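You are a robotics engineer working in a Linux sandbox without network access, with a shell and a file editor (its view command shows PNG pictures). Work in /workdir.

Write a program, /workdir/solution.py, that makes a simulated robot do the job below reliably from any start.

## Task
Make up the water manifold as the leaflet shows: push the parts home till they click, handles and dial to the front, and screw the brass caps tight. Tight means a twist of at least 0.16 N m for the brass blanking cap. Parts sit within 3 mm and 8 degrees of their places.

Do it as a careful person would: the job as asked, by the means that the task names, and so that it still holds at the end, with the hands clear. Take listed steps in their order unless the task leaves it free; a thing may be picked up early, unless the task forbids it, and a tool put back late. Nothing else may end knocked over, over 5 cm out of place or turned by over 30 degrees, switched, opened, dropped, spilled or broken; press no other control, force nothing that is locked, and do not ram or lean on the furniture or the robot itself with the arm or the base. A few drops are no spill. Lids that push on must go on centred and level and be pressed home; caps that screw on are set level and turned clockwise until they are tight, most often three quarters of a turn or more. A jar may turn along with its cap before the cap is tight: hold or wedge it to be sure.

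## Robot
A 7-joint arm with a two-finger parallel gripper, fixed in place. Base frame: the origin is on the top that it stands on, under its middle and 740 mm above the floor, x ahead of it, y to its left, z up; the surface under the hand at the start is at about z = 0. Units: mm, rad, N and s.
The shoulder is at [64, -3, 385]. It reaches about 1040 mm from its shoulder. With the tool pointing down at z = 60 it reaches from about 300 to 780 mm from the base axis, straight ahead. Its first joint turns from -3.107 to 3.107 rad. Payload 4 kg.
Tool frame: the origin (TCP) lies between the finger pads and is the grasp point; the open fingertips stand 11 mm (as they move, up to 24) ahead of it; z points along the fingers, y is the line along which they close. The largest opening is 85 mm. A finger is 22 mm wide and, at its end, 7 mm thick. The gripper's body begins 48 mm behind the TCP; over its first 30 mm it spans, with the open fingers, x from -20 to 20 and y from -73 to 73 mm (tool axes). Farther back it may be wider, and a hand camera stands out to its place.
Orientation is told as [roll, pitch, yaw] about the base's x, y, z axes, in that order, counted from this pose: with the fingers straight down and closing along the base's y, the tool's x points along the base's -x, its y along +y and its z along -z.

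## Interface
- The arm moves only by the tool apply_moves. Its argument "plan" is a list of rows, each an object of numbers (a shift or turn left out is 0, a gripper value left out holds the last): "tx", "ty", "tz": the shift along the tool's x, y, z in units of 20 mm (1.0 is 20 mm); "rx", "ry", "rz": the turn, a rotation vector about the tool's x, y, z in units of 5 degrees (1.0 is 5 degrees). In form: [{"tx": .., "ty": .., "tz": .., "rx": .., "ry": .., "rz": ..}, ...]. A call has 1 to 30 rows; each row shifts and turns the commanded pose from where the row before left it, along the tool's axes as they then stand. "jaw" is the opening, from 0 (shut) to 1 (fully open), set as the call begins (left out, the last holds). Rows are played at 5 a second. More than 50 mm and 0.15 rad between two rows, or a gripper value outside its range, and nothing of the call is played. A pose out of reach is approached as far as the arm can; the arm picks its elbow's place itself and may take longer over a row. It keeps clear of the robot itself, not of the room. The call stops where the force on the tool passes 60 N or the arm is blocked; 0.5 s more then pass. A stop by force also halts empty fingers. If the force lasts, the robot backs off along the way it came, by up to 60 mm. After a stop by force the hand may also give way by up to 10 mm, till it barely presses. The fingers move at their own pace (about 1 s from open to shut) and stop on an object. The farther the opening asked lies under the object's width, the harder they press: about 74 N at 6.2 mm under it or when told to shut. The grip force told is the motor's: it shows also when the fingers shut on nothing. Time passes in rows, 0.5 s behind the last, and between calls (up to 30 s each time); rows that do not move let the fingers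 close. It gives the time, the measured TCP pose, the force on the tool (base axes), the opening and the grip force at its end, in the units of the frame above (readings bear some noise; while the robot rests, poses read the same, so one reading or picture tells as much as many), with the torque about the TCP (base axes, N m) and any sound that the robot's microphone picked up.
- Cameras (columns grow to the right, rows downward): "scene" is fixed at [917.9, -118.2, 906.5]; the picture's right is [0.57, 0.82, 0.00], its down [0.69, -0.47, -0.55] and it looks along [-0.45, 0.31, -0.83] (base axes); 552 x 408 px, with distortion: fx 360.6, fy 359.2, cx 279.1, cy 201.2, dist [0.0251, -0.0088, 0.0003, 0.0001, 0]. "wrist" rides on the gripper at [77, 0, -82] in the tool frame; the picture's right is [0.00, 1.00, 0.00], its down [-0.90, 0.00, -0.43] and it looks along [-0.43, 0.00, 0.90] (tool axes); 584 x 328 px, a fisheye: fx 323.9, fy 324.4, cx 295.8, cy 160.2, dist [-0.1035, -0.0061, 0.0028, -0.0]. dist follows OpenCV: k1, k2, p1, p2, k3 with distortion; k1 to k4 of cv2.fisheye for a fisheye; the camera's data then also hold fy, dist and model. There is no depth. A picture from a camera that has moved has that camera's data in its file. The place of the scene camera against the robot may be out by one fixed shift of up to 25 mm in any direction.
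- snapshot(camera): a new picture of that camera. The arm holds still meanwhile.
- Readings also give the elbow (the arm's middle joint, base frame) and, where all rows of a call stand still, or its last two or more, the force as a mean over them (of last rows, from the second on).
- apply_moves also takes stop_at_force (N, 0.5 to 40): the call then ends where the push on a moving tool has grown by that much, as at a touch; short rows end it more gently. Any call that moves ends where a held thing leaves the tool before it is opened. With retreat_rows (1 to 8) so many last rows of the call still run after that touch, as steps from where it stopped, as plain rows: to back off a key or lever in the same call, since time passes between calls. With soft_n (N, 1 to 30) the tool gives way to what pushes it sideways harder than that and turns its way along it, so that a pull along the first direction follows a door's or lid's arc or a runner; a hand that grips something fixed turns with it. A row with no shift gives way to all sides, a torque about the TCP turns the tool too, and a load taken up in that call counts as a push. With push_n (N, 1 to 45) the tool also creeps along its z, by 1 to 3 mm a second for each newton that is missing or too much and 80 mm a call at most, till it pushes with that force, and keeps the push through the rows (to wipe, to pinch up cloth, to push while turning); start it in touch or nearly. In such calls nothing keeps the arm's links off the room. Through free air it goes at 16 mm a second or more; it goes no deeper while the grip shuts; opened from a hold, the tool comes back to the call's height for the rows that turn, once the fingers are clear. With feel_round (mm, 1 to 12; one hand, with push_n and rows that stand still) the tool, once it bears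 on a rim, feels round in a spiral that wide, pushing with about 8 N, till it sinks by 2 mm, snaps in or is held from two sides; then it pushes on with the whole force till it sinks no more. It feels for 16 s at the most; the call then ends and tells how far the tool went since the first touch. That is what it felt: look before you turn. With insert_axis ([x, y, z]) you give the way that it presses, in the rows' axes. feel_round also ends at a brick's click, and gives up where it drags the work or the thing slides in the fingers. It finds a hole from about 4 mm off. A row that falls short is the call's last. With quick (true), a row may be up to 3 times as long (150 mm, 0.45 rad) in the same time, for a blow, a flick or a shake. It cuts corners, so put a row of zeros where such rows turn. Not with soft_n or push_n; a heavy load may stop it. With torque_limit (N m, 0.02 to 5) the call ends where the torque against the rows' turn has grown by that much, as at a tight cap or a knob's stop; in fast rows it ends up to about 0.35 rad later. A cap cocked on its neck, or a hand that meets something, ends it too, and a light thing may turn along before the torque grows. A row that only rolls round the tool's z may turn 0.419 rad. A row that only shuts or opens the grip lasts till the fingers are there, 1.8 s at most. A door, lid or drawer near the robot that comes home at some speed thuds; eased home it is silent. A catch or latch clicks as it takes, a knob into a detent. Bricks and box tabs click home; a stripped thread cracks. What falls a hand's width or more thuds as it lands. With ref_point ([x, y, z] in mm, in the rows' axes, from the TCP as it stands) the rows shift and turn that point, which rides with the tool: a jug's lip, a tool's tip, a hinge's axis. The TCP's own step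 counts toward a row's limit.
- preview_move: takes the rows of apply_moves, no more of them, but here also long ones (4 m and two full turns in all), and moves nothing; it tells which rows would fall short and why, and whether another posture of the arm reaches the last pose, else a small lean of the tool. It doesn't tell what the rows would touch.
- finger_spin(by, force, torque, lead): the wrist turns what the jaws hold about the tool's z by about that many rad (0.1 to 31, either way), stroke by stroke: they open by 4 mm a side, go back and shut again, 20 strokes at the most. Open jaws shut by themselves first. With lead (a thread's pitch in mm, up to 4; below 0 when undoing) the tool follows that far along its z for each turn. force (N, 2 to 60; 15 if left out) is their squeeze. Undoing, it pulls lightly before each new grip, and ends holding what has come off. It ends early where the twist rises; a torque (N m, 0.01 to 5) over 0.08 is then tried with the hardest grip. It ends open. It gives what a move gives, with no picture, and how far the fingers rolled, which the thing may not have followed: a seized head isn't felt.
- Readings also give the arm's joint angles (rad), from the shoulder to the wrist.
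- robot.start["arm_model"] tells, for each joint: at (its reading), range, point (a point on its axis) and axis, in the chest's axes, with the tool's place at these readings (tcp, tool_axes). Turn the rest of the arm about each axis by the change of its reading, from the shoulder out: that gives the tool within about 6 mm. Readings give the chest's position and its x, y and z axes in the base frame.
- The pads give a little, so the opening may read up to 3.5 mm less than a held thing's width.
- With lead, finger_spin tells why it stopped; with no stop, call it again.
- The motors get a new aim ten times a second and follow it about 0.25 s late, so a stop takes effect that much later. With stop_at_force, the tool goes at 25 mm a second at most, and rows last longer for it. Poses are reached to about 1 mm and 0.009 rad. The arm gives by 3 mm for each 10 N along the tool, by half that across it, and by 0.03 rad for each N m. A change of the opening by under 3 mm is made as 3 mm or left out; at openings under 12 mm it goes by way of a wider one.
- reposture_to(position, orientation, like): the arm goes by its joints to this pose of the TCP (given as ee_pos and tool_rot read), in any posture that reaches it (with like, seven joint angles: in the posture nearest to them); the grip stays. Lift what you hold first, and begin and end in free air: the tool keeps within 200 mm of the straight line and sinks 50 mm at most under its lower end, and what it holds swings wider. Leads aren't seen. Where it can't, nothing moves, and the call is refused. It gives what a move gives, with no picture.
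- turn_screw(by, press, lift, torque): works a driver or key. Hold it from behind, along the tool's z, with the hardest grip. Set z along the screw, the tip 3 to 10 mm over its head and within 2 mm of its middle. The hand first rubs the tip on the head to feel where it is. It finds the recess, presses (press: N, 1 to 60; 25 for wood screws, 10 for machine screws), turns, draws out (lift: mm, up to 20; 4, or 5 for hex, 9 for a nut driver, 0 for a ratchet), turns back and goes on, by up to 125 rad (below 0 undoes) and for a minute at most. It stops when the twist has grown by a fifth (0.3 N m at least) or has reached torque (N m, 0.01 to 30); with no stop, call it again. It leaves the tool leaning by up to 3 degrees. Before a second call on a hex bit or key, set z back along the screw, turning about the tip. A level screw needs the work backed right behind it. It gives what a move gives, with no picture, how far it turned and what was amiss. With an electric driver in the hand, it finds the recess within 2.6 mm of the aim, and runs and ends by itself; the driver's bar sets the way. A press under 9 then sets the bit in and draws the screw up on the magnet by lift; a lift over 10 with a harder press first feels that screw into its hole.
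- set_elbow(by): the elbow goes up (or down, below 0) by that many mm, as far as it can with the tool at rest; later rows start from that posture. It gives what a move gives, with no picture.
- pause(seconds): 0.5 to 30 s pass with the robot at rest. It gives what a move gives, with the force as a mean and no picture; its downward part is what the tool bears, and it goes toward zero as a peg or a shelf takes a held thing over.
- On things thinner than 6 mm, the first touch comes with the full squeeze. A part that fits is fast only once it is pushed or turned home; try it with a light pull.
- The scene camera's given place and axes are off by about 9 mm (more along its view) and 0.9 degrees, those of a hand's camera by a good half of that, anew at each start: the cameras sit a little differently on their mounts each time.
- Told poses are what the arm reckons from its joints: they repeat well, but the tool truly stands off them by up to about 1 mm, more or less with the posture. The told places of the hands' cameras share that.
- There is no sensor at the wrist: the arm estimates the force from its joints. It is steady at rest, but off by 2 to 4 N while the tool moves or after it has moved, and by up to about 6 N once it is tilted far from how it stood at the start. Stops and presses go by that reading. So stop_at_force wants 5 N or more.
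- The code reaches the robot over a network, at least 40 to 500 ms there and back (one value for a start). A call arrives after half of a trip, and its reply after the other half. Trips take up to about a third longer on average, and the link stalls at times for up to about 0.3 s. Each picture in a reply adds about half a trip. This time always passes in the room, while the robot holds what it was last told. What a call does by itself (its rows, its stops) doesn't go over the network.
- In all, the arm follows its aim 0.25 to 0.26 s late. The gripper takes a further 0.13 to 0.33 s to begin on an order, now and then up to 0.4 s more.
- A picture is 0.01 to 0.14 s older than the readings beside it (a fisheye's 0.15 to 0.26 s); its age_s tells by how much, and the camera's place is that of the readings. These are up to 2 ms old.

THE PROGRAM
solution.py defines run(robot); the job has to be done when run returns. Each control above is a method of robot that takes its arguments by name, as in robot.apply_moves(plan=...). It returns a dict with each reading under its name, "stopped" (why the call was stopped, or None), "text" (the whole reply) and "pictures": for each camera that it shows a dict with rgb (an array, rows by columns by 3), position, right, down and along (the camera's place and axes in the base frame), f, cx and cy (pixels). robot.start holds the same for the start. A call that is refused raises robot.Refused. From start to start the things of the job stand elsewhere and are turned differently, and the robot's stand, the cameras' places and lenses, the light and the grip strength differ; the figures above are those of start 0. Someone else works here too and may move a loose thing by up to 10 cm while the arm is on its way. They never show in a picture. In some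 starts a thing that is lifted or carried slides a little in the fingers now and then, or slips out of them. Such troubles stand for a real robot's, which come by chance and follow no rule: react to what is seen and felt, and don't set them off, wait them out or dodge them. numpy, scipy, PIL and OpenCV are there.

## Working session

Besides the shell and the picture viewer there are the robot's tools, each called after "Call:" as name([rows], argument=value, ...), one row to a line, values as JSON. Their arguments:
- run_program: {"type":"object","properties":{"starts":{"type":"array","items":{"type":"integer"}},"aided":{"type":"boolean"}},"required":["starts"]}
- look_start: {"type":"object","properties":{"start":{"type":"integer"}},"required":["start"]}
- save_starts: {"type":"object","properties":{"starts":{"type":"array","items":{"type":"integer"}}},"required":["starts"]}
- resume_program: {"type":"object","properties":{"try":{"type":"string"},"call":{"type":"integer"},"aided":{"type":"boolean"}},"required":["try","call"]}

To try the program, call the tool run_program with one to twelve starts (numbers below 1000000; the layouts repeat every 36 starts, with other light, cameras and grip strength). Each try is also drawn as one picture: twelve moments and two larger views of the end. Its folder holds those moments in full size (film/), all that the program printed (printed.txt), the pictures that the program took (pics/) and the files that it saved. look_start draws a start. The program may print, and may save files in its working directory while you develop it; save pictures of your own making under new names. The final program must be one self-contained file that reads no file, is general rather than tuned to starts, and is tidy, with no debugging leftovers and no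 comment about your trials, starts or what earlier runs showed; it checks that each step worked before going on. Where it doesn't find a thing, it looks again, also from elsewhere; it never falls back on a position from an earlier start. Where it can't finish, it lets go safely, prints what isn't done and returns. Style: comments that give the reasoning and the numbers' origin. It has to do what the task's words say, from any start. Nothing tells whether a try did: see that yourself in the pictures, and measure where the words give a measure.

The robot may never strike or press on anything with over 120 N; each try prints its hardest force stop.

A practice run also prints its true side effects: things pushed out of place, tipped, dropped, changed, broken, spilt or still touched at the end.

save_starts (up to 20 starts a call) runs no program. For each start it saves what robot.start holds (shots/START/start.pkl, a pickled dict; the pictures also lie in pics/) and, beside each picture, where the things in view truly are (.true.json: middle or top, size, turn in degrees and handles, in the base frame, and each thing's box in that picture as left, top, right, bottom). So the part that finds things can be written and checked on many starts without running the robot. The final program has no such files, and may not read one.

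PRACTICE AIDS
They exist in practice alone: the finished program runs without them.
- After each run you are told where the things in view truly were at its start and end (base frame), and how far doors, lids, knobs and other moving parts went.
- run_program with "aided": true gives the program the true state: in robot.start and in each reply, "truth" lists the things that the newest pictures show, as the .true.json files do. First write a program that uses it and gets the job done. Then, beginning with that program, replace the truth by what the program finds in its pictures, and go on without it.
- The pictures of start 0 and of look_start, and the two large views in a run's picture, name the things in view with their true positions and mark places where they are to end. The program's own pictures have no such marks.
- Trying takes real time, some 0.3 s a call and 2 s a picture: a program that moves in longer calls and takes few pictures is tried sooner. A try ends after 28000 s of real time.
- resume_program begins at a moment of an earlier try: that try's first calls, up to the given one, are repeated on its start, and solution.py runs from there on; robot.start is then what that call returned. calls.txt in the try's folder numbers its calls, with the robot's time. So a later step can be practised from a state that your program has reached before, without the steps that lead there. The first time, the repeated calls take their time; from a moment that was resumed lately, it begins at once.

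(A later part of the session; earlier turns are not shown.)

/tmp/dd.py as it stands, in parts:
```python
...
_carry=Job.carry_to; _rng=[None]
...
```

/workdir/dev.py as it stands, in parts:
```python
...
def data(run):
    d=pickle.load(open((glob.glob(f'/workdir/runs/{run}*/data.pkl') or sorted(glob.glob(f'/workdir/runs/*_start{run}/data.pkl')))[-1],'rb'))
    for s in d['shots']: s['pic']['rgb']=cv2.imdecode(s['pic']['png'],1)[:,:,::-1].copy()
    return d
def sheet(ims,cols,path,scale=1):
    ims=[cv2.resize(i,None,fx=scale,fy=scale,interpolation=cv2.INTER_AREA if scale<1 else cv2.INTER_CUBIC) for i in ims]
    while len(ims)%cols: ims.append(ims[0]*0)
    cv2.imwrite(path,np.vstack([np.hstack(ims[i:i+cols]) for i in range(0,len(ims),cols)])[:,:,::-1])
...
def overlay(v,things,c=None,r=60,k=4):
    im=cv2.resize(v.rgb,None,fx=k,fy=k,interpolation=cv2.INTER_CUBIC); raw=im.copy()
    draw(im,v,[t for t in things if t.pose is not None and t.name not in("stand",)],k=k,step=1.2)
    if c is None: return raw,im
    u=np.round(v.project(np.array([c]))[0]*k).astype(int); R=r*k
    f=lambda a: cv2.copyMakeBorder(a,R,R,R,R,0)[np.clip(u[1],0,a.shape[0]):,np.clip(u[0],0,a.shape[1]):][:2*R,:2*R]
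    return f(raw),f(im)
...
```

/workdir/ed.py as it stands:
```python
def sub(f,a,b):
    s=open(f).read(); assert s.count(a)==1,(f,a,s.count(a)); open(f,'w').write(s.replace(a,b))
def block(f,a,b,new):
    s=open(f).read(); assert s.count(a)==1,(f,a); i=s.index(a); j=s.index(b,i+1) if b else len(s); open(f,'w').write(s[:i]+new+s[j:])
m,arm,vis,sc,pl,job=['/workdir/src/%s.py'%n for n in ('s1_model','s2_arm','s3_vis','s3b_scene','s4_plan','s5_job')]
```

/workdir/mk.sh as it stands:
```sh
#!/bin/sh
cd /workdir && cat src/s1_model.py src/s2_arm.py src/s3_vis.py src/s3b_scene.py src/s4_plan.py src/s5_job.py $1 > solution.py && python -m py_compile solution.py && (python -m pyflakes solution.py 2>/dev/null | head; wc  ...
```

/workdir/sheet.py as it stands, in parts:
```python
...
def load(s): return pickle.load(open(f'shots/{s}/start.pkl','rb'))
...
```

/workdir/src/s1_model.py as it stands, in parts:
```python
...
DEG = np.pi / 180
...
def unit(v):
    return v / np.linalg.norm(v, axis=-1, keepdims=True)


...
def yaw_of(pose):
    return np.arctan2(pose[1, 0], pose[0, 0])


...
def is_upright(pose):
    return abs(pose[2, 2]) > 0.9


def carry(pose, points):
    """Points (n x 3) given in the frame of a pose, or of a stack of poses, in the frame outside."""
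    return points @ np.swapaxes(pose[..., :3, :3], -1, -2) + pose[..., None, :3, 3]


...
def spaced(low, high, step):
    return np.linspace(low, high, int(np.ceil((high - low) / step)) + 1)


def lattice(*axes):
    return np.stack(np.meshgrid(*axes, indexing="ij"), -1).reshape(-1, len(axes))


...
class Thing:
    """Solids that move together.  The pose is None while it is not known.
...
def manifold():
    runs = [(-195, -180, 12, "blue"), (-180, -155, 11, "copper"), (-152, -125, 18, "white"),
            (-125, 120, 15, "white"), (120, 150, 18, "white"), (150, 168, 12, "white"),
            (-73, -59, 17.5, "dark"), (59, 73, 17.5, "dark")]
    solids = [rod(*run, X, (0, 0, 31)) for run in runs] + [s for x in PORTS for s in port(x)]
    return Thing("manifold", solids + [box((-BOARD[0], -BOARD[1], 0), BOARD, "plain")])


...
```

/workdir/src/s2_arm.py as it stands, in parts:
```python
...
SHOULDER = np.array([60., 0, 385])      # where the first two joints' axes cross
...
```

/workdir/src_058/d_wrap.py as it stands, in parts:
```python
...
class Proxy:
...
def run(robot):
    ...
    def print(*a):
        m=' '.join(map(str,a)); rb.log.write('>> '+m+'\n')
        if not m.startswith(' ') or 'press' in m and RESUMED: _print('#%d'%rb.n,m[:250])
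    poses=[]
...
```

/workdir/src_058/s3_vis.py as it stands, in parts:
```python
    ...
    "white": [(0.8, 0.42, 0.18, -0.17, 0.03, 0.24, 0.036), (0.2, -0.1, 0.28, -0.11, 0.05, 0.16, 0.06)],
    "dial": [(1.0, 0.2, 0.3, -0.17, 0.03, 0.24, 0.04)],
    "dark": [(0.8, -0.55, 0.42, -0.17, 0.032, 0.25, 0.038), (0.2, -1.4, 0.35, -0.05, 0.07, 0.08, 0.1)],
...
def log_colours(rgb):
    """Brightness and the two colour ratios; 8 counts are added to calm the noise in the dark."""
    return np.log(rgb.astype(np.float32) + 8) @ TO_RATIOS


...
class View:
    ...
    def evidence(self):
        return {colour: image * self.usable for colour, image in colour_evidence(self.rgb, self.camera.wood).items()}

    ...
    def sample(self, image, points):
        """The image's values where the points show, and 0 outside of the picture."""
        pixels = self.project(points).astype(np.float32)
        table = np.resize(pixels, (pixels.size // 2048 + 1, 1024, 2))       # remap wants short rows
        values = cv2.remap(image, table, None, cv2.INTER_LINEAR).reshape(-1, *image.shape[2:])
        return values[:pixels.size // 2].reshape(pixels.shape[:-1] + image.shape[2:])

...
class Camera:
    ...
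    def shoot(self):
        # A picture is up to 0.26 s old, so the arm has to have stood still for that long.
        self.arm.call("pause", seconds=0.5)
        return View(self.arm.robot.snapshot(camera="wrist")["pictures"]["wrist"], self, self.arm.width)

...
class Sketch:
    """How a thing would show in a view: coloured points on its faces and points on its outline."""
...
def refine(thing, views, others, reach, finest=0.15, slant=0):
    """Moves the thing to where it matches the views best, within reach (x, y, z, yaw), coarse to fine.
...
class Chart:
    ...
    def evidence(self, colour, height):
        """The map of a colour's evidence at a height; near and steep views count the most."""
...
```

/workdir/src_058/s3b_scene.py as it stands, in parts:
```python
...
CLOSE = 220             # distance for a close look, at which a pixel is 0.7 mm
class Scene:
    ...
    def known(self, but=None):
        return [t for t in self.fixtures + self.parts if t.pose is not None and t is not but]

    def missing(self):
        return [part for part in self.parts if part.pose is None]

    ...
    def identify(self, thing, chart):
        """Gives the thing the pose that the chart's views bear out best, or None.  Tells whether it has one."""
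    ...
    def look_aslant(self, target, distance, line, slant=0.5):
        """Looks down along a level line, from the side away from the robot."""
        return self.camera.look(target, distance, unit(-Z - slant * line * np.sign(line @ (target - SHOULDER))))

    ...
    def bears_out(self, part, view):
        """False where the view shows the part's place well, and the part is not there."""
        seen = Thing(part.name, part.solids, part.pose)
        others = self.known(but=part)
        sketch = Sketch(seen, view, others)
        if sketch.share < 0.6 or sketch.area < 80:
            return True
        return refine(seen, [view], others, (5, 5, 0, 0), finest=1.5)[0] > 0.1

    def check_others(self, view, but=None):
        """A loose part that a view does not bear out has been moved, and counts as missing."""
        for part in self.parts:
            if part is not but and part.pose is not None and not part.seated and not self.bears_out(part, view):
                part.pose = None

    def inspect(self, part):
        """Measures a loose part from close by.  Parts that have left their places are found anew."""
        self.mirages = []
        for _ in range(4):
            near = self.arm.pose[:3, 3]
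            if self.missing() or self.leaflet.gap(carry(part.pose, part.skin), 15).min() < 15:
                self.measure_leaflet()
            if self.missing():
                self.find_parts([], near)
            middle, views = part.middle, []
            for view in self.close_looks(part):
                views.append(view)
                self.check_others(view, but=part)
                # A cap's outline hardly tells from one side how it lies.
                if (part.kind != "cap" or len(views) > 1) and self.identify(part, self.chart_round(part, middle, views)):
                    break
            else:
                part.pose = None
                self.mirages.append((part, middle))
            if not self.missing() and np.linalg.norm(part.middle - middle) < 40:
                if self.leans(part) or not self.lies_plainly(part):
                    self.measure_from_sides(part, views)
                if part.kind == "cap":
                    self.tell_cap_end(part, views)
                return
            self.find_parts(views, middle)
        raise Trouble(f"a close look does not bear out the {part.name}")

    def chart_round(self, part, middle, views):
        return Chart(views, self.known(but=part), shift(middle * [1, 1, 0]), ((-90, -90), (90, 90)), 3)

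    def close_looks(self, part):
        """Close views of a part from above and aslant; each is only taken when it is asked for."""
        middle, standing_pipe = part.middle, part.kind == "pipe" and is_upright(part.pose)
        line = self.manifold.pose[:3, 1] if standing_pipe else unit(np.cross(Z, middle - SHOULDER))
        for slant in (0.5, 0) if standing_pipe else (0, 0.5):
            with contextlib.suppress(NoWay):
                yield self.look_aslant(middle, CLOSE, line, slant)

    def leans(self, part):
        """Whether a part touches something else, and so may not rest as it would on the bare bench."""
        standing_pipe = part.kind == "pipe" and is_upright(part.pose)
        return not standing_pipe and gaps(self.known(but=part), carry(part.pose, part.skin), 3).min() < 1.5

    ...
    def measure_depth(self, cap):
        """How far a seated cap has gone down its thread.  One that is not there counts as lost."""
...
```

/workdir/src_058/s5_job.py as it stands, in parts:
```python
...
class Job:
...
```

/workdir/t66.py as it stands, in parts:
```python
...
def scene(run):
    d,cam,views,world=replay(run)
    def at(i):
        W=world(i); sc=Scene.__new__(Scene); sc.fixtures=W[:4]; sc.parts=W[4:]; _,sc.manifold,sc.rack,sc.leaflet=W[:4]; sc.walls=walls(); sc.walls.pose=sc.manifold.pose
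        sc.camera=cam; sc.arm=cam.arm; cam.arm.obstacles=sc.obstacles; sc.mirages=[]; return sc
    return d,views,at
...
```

View /workdir/v/a.png

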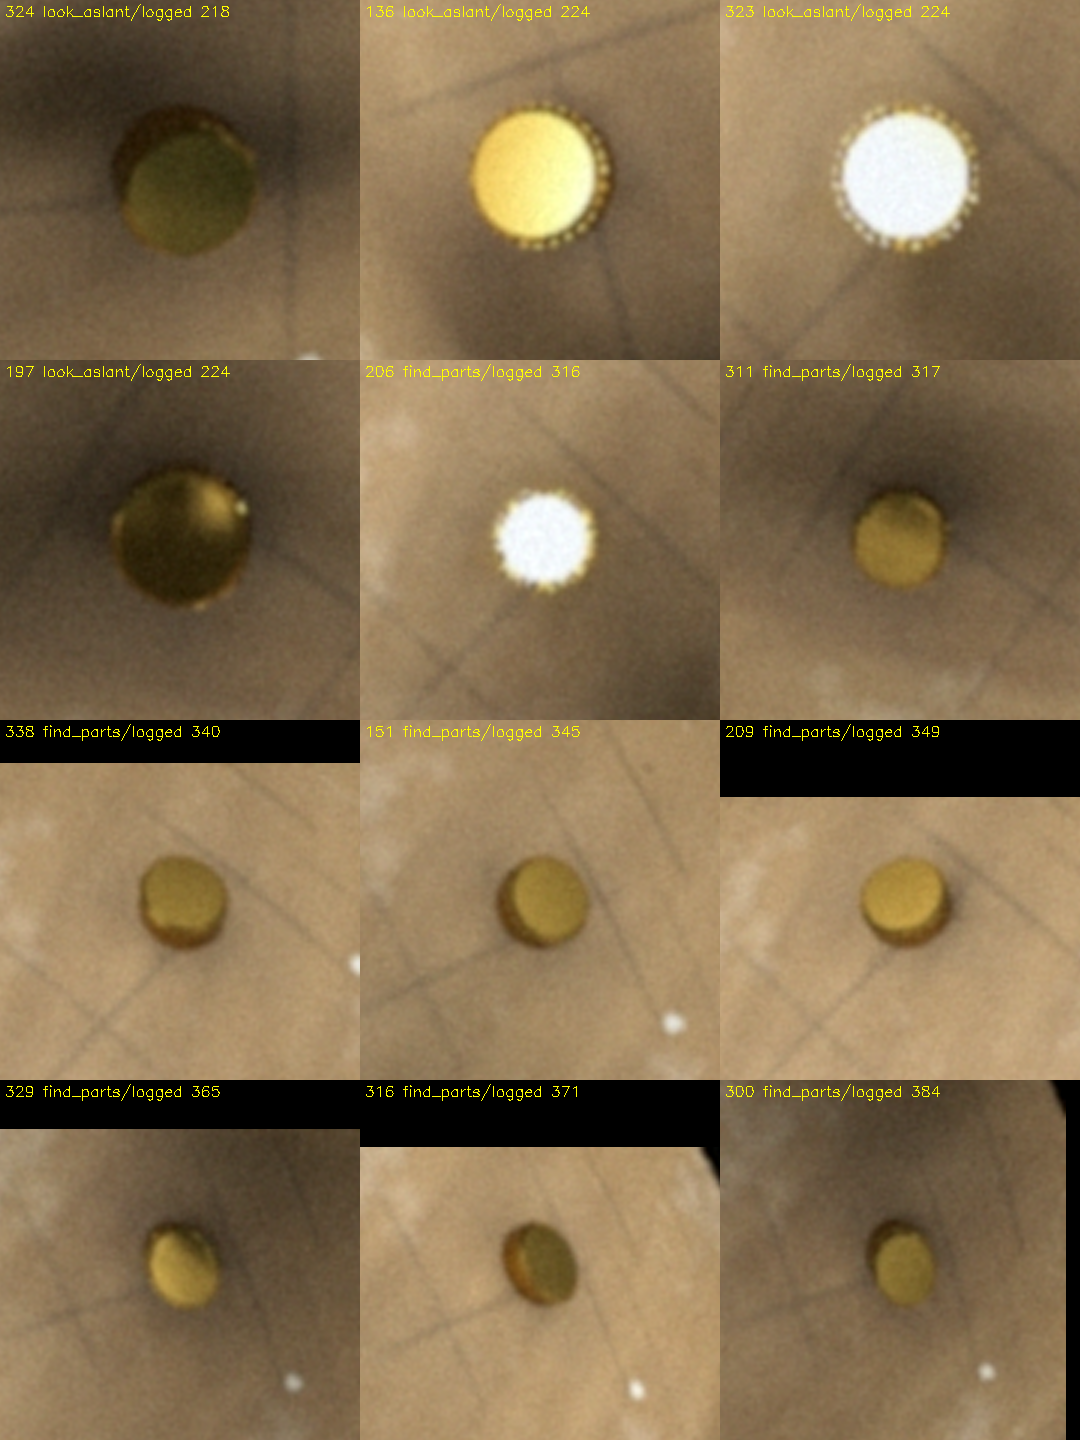

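```bash
cd /workdir; export OMP_NUM_THREADS=1 OPENBLAS_NUM_THREADS=1; cat > t72.py <<'E'
# changes of the believed places: t72.py run first last
import pickle,numpy as np,sys
d=pickle.load(open('/workdir/runs/%s/data.pkl'%sys.argv[1],'rb')); a,b=int(sys.argv[2]),int(sys.argv[3])
last={}
for i,P in enumerate(d['poses'][:b]):
    out=[]
    for k,(n,p,s) in enumerate(P):
        key=None if p is None else (tuple((p[:3,3]/4).round()),s)
        if last.get(k,0)!=key and i>=a: out.append('%d %s %s'%(k,n,None if p is None else '%s z%.1f %s'%(p[:3,3].round().astype(int).tolist(),p[2,2],'S'*s)))
        last[k]=key
    if out or (i>=a and 'find_parts' not in d['shots'][i]['label']): print(i,d['shots'][i]['n'],d['shots'][i]['label'][:16],'; '.join(out))
E
python t72.py 059_start207 92 215
```

```text
92 869 looks_at_seat/lo 
93 872 looks_at_seat/lo 
94 876 measure_leaflet/ 
95 879 measure_leaflet/ 
98 888 find_parts/logge 14 cap [142, 511, 0] z1.0 ; 15 gauge None
99 891 look_aslant/logg 15 gauge [239, 368, 0] z1.0 
100 895 find_parts/logge 14 cap None; 15 gauge None
101 898 find_parts/logge 15 gauge [239, 368, 0] z1.0 
103 904 find_parts/logge 15 gauge None
106 918 find_parts/logge 15 gauge [239, 365, 0] z1.0 
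115 948 find_parts/logge 15 gauge None
132 1027 looks_at_seat/lo 
133 1030 measure_leaflet/ 
134 1033 measure_leaflet/ 
136 1040 look_aslant/logg 14 cap [143, 511, 0] z1.0 ; 15 gauge [239, 367, 0] z1.0 
137 1044 find_parts/logge 14 cap None; 15 gauge None
138 1047 find_parts/logge 15 gauge [239, 368, 0] z1.0 
157 1118 find_parts/logge 15 gauge None
159 1126 find_parts/logge 15 gauge [196, 326, 12] z0.0 
175 1197 looks_at_seat/lo 
176 1200 looks_at_seat/lo 
177 1203 looks_at_seat/lo 
178 1206 measure_leaflet/ 
179 1209 measure_leaflet/ 
181 1215 find_parts/logge 14 cap [144, 510, 0] z1.0 ; 15 gauge None
197 1277 look_aslant/logg 15 gauge [241, 368, 0] z1.0 
198 1281 find_parts/logge 14 cap None; 15 gauge None
199 1284 find_parts/logge 15 gauge [239, 368, 0] z1.0 
201 1290 find_parts/logge 15 gauge None
204 1304 find_parts/logge 15 gauge [239, 365, 0] z1.0 
213 1332 find_parts/logge 15 gauge None
```

```bash
cd /workdir; export OMP_NUM_THREADS=1 OPENBLAS_NUM_THREADS=1; cat > t73.py <<'E'
from t66 import *
d,views,at=scene('059_start207')
ims=[]
for i in (97,99,102,114,136,156,180,197):
    sc=at(i); p=sc.parts[-1]; v=views[i]
    if p.pose is None: print(i,None); continue
    others=sc.known(but=p); sk=Sketch(p,v,others); seen=Thing(p.name,p.solids,p.pose)
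    each={c:(len(q),round(float(v.sample(v.evidence[c],carry(p.pose,q)).mean()),2)) for c,q in sk.faces.items() if len(q)}
    print(i,'share %.2f area %.0f'%(sk.share,sk.area),refine(seen,[v],others,(5,5,0,0),finest=1.5),each,'yaw',yaw_of(p.pose)/DEG)
    raw,im=overlay(v,[p],p.middle,r=50,k=3); ims+= [raw,im]
sheet(ims,4,'v/a.png')
E
python t73.py
```

```text
97 share 0.69 area 877 [-0.95  0.14] {np.str_('brass'): (100, -1.0), np.str_('dark'): (315, -0.94)} yaw -63.3619610869258
99 share 0.94 area 5197 [-0.2   0.55] {np.str_('brass'): (57, 0.74), np.str_('dark'): (256, 0.62), np.str_('dial'): (232, -1.0)} yaw 77.1166722075252
102 share 1.00 area 959 [0.07 0.73] {np.str_('brass'): (16, -1.0), np.str_('dark'): (291, 0.45), np.str_('dial'): (92, -0.69)} yaw -101.07690541136301
114 share 0.95 area 2225 [-0.16  0.73] {np.str_('brass'): (14, -0.44), np.str_('dark'): (305, 0.58), np.str_('dial'): (116, -0.98)} yaw -104.64196235960274
136 share 0.66 area 4106 [-0.2   0.52] {np.str_('brass'): (40, 0.59), np.str_('dark'): (147, 0.81), np.str_('dial'): (178, -1.0)} yaw 78.72811600633067
156 share 0.97 area 2362 [-0.03  0.81] {np.str_('brass'): (11, -0.01), np.str_('dark'): (311, 0.53), np.str_('dial'): (111, -0.79)} yaw -101.27188399366936
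180 share 0.78 area 877 [-0.53  0.16] {np.str_('brass'): (97, -1.0), np.str_('dark'): (372, -0.7)} yaw 164.37900144561118
197 share 0.93 area 5168 [-0.2   0.57] {np.str_('brass'): (56, 0.75), np.str_('dark'): (253, 0.62), np.str_('dial'): (233, -1.0)} yaw 77.65382014046034
```

View /workdir/v/a.png

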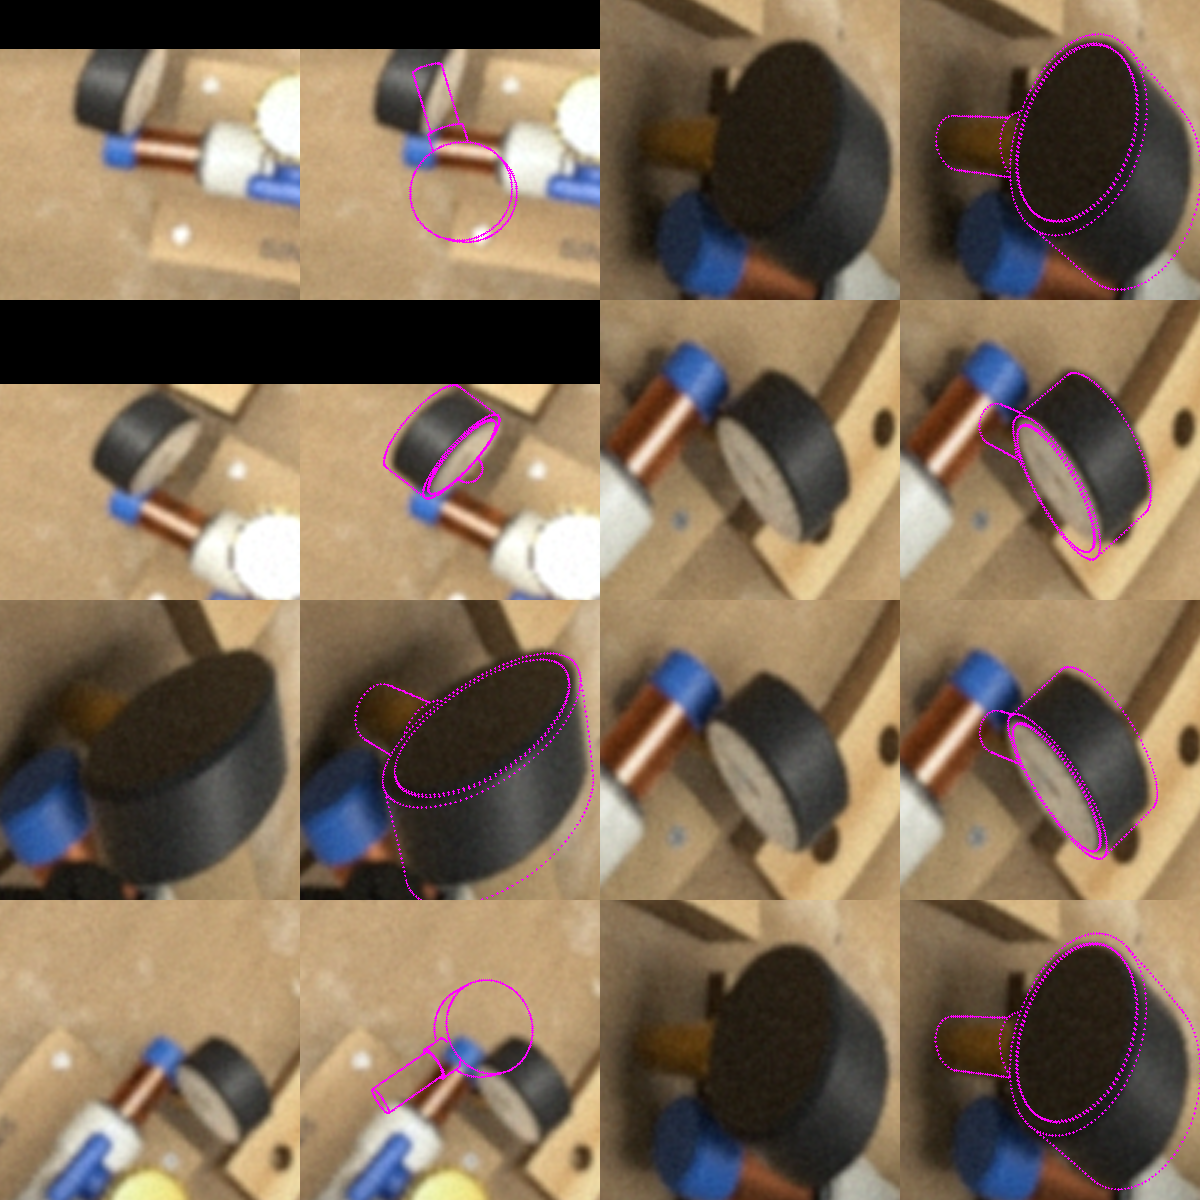

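```bash
cd /workdir; export OMP_NUM_THREADS=1 OPENBLAS_NUM_THREADS=1; python t72.py 059_start207 0 92 | grep gauge | sed 's/^\([0-9]* [0-9]* [^ ]*\).*\(15 gauge.*\)/\1 \2/'; cat mkres.py; cat > solution.py <<'E'
import pickle, numpy as np
def run(robot):
    r=robot.pause(seconds=0.5); s=robot.snapshot(camera='wrist')
    print(r['ee_pos'],r['gripper_width'],r['grasp_force'])
    pickle.dump(dict(r={k:v for k,v in r.items() if k!='pictures'},pic=s['pictures']['wrist']),open('held.pkl','wb'))
E
```

```text
0 4 find_manifold/lo 15 gauge None
9 32 look_aslant/logg 15 gauge [238, 367, 0] z1.0 
32 283 find_parts/logge 15 gauge None
34 289 look_aslant/logg 15 gauge [208, 414, 12] z0.0 
35 293 find_parts/logge 15 gauge None
38 303 look_aslant/logg 15 gauge [236, 401, 24] z0.0 
53 425 look_aslant/logg 15 gauge [257, 379, 12] z0.0 
import sys,pickle,glob,subprocess,numpy as np,zlib,base64,re
run,call,exp=sys.argv[1],int(sys.argv[2]),sys.argv[3]
d=pickle.load(open(glob.glob(f'/workdir/runs/{run}*/data.pkl')[0],'rb'))
ns=[s['n'] for s in d['shots']]
i=min([k for k,n in enumerate(ns) if n>call] or [len(ns)-1]) if 'next' in sys.argv else max(k for k,n in enumerate(ns) if n<=call)
pic={k:v for k,v in d['shots'][0]['pic'].items() if k!='png'}
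st=dict(start={k:d['start'][k] for k in('arm_model','chest position','chest axes')},pic=pic,poses=d['poses'][i],mount=d['mount'],in_tool=d['in_tool'],wood=d['wood'])
blob=base64.b85encode(zlib.compress(pickle.dumps(st,2))).decode()
wrap=open('/workdir/src/d_wrap.py').read()
wrap=wrap.replace("rb=Proxy(robot); job=Job(rb)","rb=Proxy(robot); rb.n=%d; job=restore(rb)"%call).replace("job.run();","exp(job,rb);")
wrap=wrap.replace('RESUMED=False','RESUMED=True')
open('/tmp/res.py','w').write(wrap+f'''
import zlib,base64
def restore(rb):
    st=pickle.loads(zlib.decompress(base64.b85decode({blob!r})))
    now=rb.r.pause(seconds=0.5); rb.last=now
    rb.start=dict(now); rb.start.update(st['start']); rb.start['pictures']=dict(wrist=dict(st['pic'],rgb=np.zeros((328,584,3),np.uint8)))
    job=Job(rb); c=job.camera; c.mount,c.in_tool,c.wood=st['mount'],st['in_tool'],st['wood']
    for t,(n,p,s) in zip(job.scene.fixtures+job.parts,st['poses']): t.pose=p; t.seated=s
    job.scene.walls.pose=job.scene.manifold.pose; job.arm.opening=job.arm.width
    for part in job.parts: part.seat = job.scene.manifold.pose @ shift([part.place[0], 0, part.place[1]]) @ turn(-Z * np.pi / 2)
    return job
def st(arm,tag=''):
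    r=arm.reading; print(tag,np.round(r['ee_pos'],1).tolist(),r['ft_force'],np.round(r['torque'],2).tolist(),r['gripper_width'],r.get('heard') or '',(r['stopped'] or '')[:40])
'''+open(exp).read())
print(subprocess.run(['/workdir/mk.sh','/tmp/res.py'],capture_output=True,text=True))
```

Call:
resume_program(try="059_start205", call=520)

```text
start 205: the program ran to its end; ended at 1346 s after 2 calls; force stops 0; side effects: wm cap1 is still touched; picture: runs/060_start205/film.png
truly, at the start (base frame, mm): long copper pipe middle [649.0, 228.0, 54.0], turned -135.0 degrees; short copper pipe middle [547.0, 126.0, 39.0], turned -135.0 degrees; long copper pipe middle [615.0, 194.0, 54.0], turned -135.0 degrees; short copper pipe middle [581.0, 160.0, 39.0], turned -135.0 degrees; blue service valve middle [200.0, -72.0, 15.0], turned 32.0 degrees; red service valve middle [146.0, -321.0, 14.0], turned -169.0 degrees; green service valve middle [372.0, -77.0, 14.0], turned 131.0 degrees; brass blanking cap middle [289.0, -220.0, 9.0], turned -61.0 degrees; brass blanking cap middle [129.0, -213.0, 9.0], turned 158.0 degrees; straight coupler middle [570.0, 291.0, 13.0], turned 14.0 degrees; test gauge middle [640.0, 78.0, 12.0], turned -174.0 degrees
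truly, at the end (base frame, mm): 
[423.3, 118.8, 255.7] 31.5 56.5
```

Call:
resume_program(try="059_start205", call=523)

```text
start 205: the program ran to its end; ended at 1351 s after 2 calls; force stops 0; side effects: wm cap1 is still touched; picture: runs/061_start205/film.png
truly, at the start (base frame, mm): long copper pipe middle [649.0, 228.0, 54.0], turned -135.0 degrees; short copper pipe middle [547.0, 126.0, 39.0], turned -135.0 degrees; long copper pipe middle [615.0, 194.0, 54.0], turned -135.0 degrees; short copper pipe middle [581.0, 160.0, 39.0], turned -135.0 degrees; blue service valve middle [200.0, -72.0, 15.0], turned 32.0 degrees; red service valve middle [146.0, -321.0, 14.0], turned -169.0 degrees; green service valve middle [372.0, -77.0, 14.0], turned 131.0 degrees; brass blanking cap middle [289.0, -220.0, 9.0], turned -61.0 degrees; brass blanking cap middle [129.0, -213.0, 9.0], turned 158.0 degrees; straight coupler middle [570.0, 291.0, 13.0], turned 14.0 degrees; test gauge middle [640.0, 78.0, 12.0], turned -174.0 degrees
truly, at the end (base frame, mm): 
[423.7, 119.0, 218.5] 31.5 56.5
```

```bash
cd /workdir; export OMP_NUM_THREADS=1 OPENBLAS_NUM_THREADS=1; ls runs/060_start205 runs/060_start205/pics runs/061_start205/pics; sed -n 515,528p runs/059_start205/calls.txt | cut -c1-200; python - <<'E'
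import pickle,numpy as np,cv2
ims=[np.asarray(pickle.load(open('/workdir/runs/%s_start205/held.pkl'%r,'rb'))['pic']['rgb'])[:,:,::-1] for r in ('060','061')]
cv2.imwrite('/workdir/v/a.png',cv2.resize(np.vstack(ims),None,fx=1.6,fy=1.6,interpolation=cv2.INTER_CUBIC))
E
```

```text
runs/060_start205:
calls.txt
film
film.png
held.pkl
pics
printed.txt
solution.py

runs/060_start205/pics:
576_wrist.json
576_wrist.png

runs/061_start205/pics:
580_wrist.json
580_wrist.png
515 1341.1 s apply_moves
516 1342.8 s apply_moves
517 1344.6 s apply_moves
518 1346.7 s apply_moves
519 1349.9 s reposture_to
520 1352.9 s reposture_to
521 1355.5 s apply_moves
522 1357.0 s apply_moves
523 1358.2 s apply_moves
524 1359.8 s apply_moves
525 1361.1 s apply_moves
526 1364.3 s reposture_to
527 1367.3 s reposture_to
528 1368.6 s apply_moves
```

View /workdir/v/a.png

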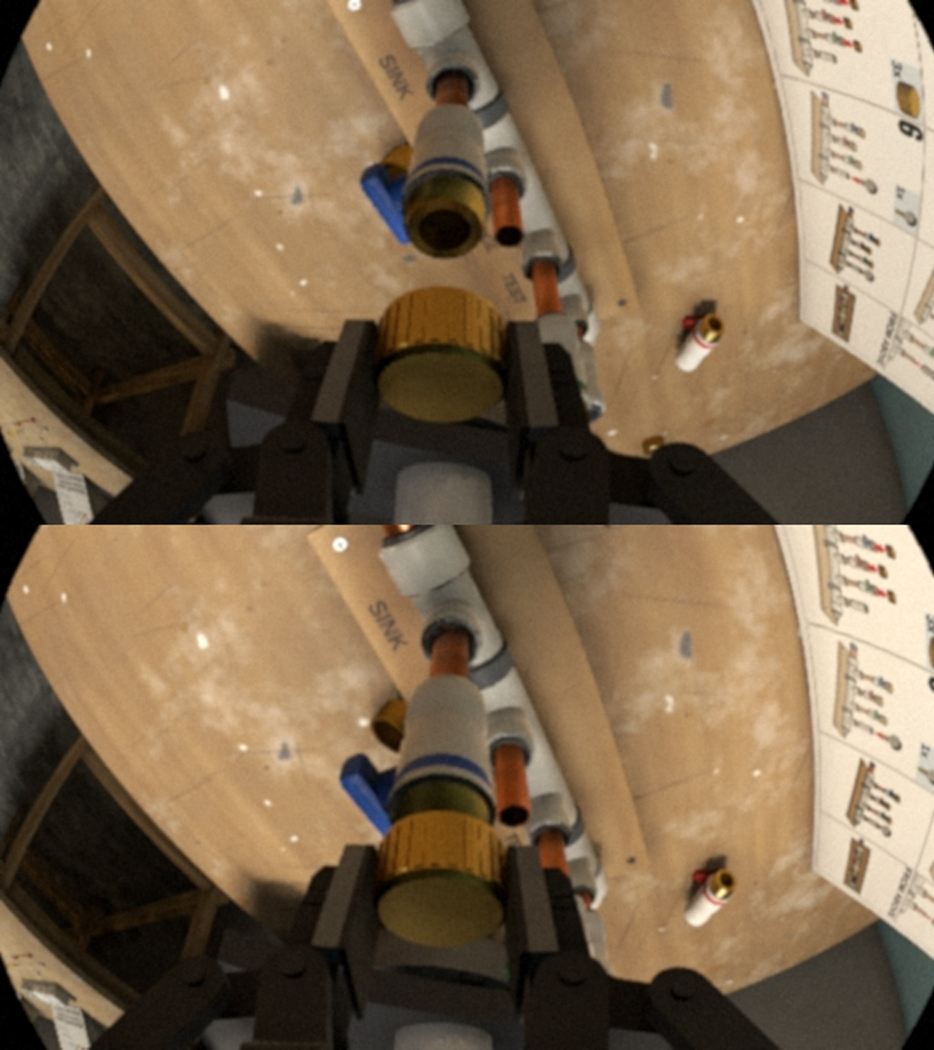

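```bash
cd /workdir; export OMP_NUM_THREADS=1 OPENBLAS_NUM_THREADS=1; ./mk.sh src/d_wrap.py; cat dev.py | head -70; cat t57.py; cat > t74.py <<'E'
from t66 import *
d,views,at=scene('059_start207')
def ratios(v,pts):
    im=cv2.GaussianBlur(v.rgb.astype(np.float32),(0,0),0.6); logs=log_colours(im); wood=v.camera.wood
    mis=logs-np.r_[0,wood]; w=(np.abs(mis[...,1:]).max(-1)<0.06); level=np.median(mis[w,0])
    x=v.sample(np.float32(mis-[level,0,0]),pts); return np.median(x,0).round(2),x.std(0).round(2)
disc=lattice([12],spaced(-14,14,2),spaced(57,85,2))
for i in (102,114,156):
    p=at(i).parts[-1]; print(i,ratios(views[i],carry(p.pose,disc)))
for i in (99,136):
    p=at(i).parts[-1]; print(i,'back',ratios(views[i],carry(p.pose,disc)))
E
python t74.py
```

```text
2205 solution.py
# offline helpers
import sys,time,pickle,json,glob,os
def load_src(parts=('s1_model','s2_arm','s3_vis','s3b_scene','s4_plan','s5_job')):
    g={}
    for p in parts:
        f=f'/workdir/src/{p}.py'
        if os.path.exists(f): exec(compile(open(f).read(),f,'exec'),g)
    return g
globals().update({k:v for k,v in load_src().items() if not k.startswith('__')})
exec(open('/workdir/src/d_truth.py').read())
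import cam0
np.set_printoptions(precision=2,suppress=True,linewidth=170)
class FakeRobot:
    class Refused(Exception): pass
    def __init__(s,start): s.start=start
def layout(s):
    f=f'/workdir/truth/{s%36}.json'
    return json.load(open(f)) if os.path.exists(f) else cam0.truth(s%36)
def data(run):
    d=pickle.load(open((glob.glob(f'/workdir/runs/{run}*/data.pkl') or sorted(glob.glob(f'/workdir/runs/*_start{run}/data.pkl')))[-1],'rb'))
    for s in d['shots']: s['pic']['rgb']=cv2.imdecode(s['pic']['png'],1)[:,:,::-1].copy()
    return d
def sheet(ims,cols,path,scale=1):
    ims=[cv2.resize(i,None,fx=scale,fy=scale,interpolation=cv2.INTER_AREA if scale<1 else cv2.INTER_CUBIC) for i in ims]
    while len(ims)%cols: ims.append(ims[0]*0)
    cv2.imwrite(path,np.vstack([np.hstack(ims[i:i+cols]) for i in range(0,len(ims),cols)])[:,:,::-1])
RUNS={int(k):v for k,v in json.load(open('/workdir/truth/runs.json')).items()}
def setup(l,calibrated=False):
    """layout l: data, true bench, true things, arm, camera, views"""
    d=data(RUNS[l]); st=dict(d['start']); st['pictures']=cam0.load(l)['pictures']
    B,W=true_world(layout(l)); arm=Arm(FakeRobot(st),lambda:W); cam=Camera(arm)
    arm.reading=dict(st); arm.reading['pictures']={'wrist':d['shots'][0]['pic']}; cam=Camera(arm)
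    cam.in_tool=frame((76.9,0,-81.2),(-0.432,0,0.902),Y)
    if calibrated: cam.mount=mount_of(MOUNTS[l])
    views=[]
    for s in d['shots']:
        v=View(s['pic'],cam,s['width']); v.label=s['label']; views.append(v)
    cam.learn_wood(views[:2])
    return d,B,W,arm,cam,views
def draw(im,v,things,col=(255,0,255),k=1,step=3):
    for t in things:
        for s in t.solids:
            p,_=s.outline(carry(np.linalg.inv(t.pose),v.eye[None])[0],step)
            p=carry(t.pose,p); p=p[in_sight(p,v.eye,things)]
            for u in v.project(p): cv2.circle(im,tuple(np.round(((u+.5)*k-.5)*16).astype(int)),12 if k>2 else 0,col,-1,cv2.LINE_8,4)
    return im
MOUNTS={int(k):np.array(v) for k,v in json.load(open('/workdir/truth/mounts.json')).items()}
def mount_of(m): return shift(m[:3])@turn(m[3:6])
if os.path.exists('/workdir/truth/mounts2.json'): REF=MOUNTS; MOUNTS={int(k):np.array(v) for k,v in json.load(open('/workdir/truth/mounts2.json')).items()}
cv2.setNumThreads(1)
def replay(run):
    """views of a real run, with the run's own calibration; and things as the program knew them at each shot"""
    d=data(run); st=dict(d['start']); st['pictures']={'wrist':d['shots'][0]['pic']}
    arm=Arm(FakeRobot(st),lambda:[]); cam=Camera(arm); cam.in_tool=d['in_tool']; cam.mount=d['mount']; cam.wood=d['wood']
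    views=[]
    for s in d['shots']:
        v=View(s['pic'],cam,s['width']); v.label=s['label']; views.append(v)
    def world(i):
        ts=[stand(),manifold(),rack(),leaflet()]+kit()
        for t,(n,p,s) in zip(ts,d['poses'][i]): t.pose=p; t.seated=s
        for t in ts[4:]:
            if ts[1].pose is not None: t.seat=ts[1].pose@shift([t.place[0],0,t.place[1]])@turn(-Z*np.pi/2)
        return ts
    return d,cam,views,world
def overlay(v,things,c=None,r=60,k=4):
    im=cv2.resize(v.rgb,None,fx=k,fy=k,interpolation=cv2.INTER_CUBIC); raw=im.copy()
    draw(im,v,[t for t in things if t.pose is not None and t.name not in("stand",)],k=k,step=1.2)
    if c is None: return raw,im
    u=np.round(v.project(np.array([c]))[0]*k).astype(int); R=r*k
    f=lambda a: cv2.copyMakeBorder(a,R,R,R,R,0)[np.clip(u[1],0,a.shape[0]):,np.clip(u[0],0,a.shape[1]):][:2*R,:2*R]
# verdicts in close pictures, old and new colour code
from dev import *
from multiprocessing import Pool
old={}
for p in ('s1_model','s2_arm','s3_vis'): exec(open(f'/workdir/src_056/{p}.py').read(),old)
def one(run):
    d,cam,views,world=replay(run); w0=cam.wood.copy(); n=[i for i,v in enumerate(views) if 'find_manifold' in v.label][:-1]
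    cam.learn_wood([views[i] for i in n]); w1=cam.wood.copy(); R={}
    for i,v in enumerate(views[:-1]):
        if not v.label.startswith('pick'): continue
        v=views[i-1]; W=world(i); W=[t for t in W if t.pose is not None]
        for p in W:
            if isinstance(p,Part) and not p.seated and np.linalg.norm(v.project(p.middle[None])[0]-cam.centre)<20:
                r=[]
                for f,w in ((old['colour_evidence'],w0),(colour_evidence,w1)):
                    v.__dict__['evidence']={c:im*v.usable for c,im in f(v.rgb,w).items()}
                    s=Sketch(p,v,[t for t in W if t is not p]); r+=[s.verdict(p.pose) if s.count>8 else 9]
                R.setdefault(p.kind,[]).append(r)
    return '%s wood %s %s clip %.2f '%(run,w0.round(2),(w1-w0).round(2),np.mean([(v.rgb.max(-1)>250).mean() for v in views]))+' '.join('%s %.2f>%.2f'%(k[:3],*np.min(r,0)) for k,r in sorted(R.items()))
runs=[f.split('/')[-2] for f in sorted(glob.glob('/workdir/runs/05[56]*/data.pkl'))]
for r in Pool(2).imap(one,runs): print(r,flush=True)
102 (array([ 0.08, -0.08,  0.13], dtype=float32), array([0.11, 0.01, 0.02], dtype=float32))
114 (array([ 0.07, -0.06,  0.12], dtype=float32), array([0.17, 0.03, 0.04], dtype=float32))
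156 (array([ 0.1 , -0.08,  0.13], dtype=float32), array([0.06, 0.01, 0.01], dtype=float32))
99 back (array([-1.23,  0.03, -0.05], dtype=float32), array([0.06, 0.02, 0.03], dtype=float32))
136 back (array([-1.23,  0.03, -0.05], dtype=float32), array([0.07, 0.03, 0.04], dtype=float32))
```

```bash
cd /workdir; export OMP_NUM_THREADS=1 OPENBLAS_NUM_THREADS=1; python - <<'E'
from ed import *
sub(vis,'''    "dial": [(1.0, 0.2, 0.3, -0.17, 0.03, 0.24, 0.04)],''','''    "dial": [(0.6, 0.2, 0.3, -0.17, 0.03, 0.24, 0.04), (0.4, 0.0, 0.35, -0.08, 0.04, 0.13, 0.05)],''')
sub(sc,'''        return refine(seen, [view], others, (5, 5, 0, 0), finest=1.5)[0] > 0.1
''','''        return sum(refine(seen, [view], others, (5, 5, 0, 0), finest=1.5)) > 0.3
''')
sub(sc,'''            middle, views = part.middle, []
            for view in self.close_looks(part):
                views.append(view)
                self.check_others(view, but=part)
                # A cap's outline hardly tells from one side how it lies.
                if (part.kind != "cap" or len(views) > 1) and self.identify(part, self.chart_round(part, middle, views)):
                    break
            else:
                part.pose = None
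                self.mirages.append((part, middle))
''','''            middle, views = part.middle, self.look_closely(part)
            for view in views:
                self.check_others(view, but=part)
''')
block(sc,'''    def close_looks(self, part):''','''    def leans(self''','''    def look_closely(self, part):
        """Takes close views of a part until they bear it out.  If they do not, it counts as missing."""
        pose, middle, views = part.pose, part.middle, []
        standing_pipe = part.kind == "pipe" and is_upright(pose)
        line = self.manifold.pose[:3, 1] if standing_pipe else unit(np.cross(Z, middle - SHOULDER))
        for slant in (0.5, 0, -0.5) if standing_pipe else (0, 0.5, -0.5):
            part.pose = pose
            with contextlib.suppress(NoWay):
                views.append(self.look_aslant(middle, CLOSE, line, slant))
                # A cap's outline hardly tells from one side how it lies.
                if len(views) > (part.kind == "cap") and self.identify(part, self.chart_round(part, middle, views)):
                    return views
        part.pose = None
        self.mirages.append((part, middle))
        return views

''')
E
cat > src/d_hand.py <<'E'


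# ---- dev only: pictures of held parts
def _held_shot(self,tag):
    part,hold=self.held; arm=self.arm; self.camera.shoot(); s=arm.robot.shots[-1]
    s['held']=dict(tag=tag,k=self.parts.index(part),tool=arm.measured,in_hand=np.linalg.inv(hold.tool)@hold.part_pose,width=arm.width)
_pick=Job.pick; _carry=Job.carry_to
def _pick2(self,part,hold): _pick(self,part,hold); _held_shot(self,'lifted')
def _carry2(self,placed): g=_carry(self,placed); _held_shot(self,'above'); return g
Job.pick=_pick2; Job.carry_to=_carry2
def _noscrew(self,cap): self.scene.measure_depth(cap)
Job.screw=_noscrew
E
cat src/d_wrap.py src/d_hand.py | sed "s/if not m.startswith(' ') or/if not m.startswith((' ','rows','push')) or/" > /tmp/dh.py; ./mk.sh /tmp/dh.py
for d in runs/05[569]*; do n=$(grep -ac '^>> trouble.*\(left the tool\|slipped\)' $d/log.txt); m=$(grep -ac 'feel_round s' $d/log.txt); [ $((n+m)) -gt 0 ] && echo -n "${d#runs/} $n/$m; "; done; echo; python t73.py
```

```text
2218 solution.py
055_start109 1/0; 055_start113 1/0; 055_start89 1/1; 055_start92 1/0; 055_start99 1/0; 056_start122 2/0; 056_start123 3/1; 056_start128 3/0; 056_start138 1/0; 056_start143 3/0; 056_start145 4/1; 056_start149 1/0; 059_start204 3/0; 059_start205 1/0; 059_start206 0/1; 059_start207 3/1; 059_start209 1/0; 
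97 share 0.69 area 877 [-0.95  0.14] {np.str_('brass'): (100, -1.0), np.str_('dark'): (315, -0.94)} yaw -63.3619610869258
99 share 0.94 area 5197 [-0.19  0.55] {np.str_('brass'): (57, 0.74), np.str_('dark'): (256, 0.62), np.str_('dial'): (232, -0.99)} yaw 77.1166722075252
102 share 1.00 area 959 [0.48 0.73] {np.str_('brass'): (16, -1.0), np.str_('dark'): (291, 0.45), np.str_('dial'): (92, 0.73)} yaw -101.07690541136301
114 share 0.95 area 2225 [0.5  0.73] {np.str_('brass'): (14, -0.44), np.str_('dark'): (305, 0.58), np.str_('dial'): (116, 0.16)} yaw -104.64196235960274
136 share 0.66 area 4106 [-0.2   0.52] {np.str_('brass'): (40, 0.59), np.str_('dark'): (147, 0.81), np.str_('dial'): (178, -1.0)} yaw 78.72811600633067
156 share 0.97 area 2362 [0.6  0.81] {np.str_('brass'): (11, -0.01), np.str_('dark'): (311, 0.53), np.str_('dial'): (111, 0.77)} yaw -101.27188399366936
180 share 0.78 area 877 [-0.53  0.16] {np.str_('brass'): (97, -1.0), np.str_('dark'): (372, -0.7)} yaw 164.37900144561118
197 share 0.93 area 5168 [-0.19  0.57] {np.str_('brass'): (56, 0.75), np.str_('dark'): (253, 0.62), np.str_('dial'): (233, -0.98)} yaw 77.65382014046034
```

```bash
cd /workdir; sed -i 's/finest=1.5)) > 0.3/finest=1.5)) > 0.2/' src/s3b_scene.py; ./mk.sh /tmp/dh.py
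```

```text
2218 solution.py
```

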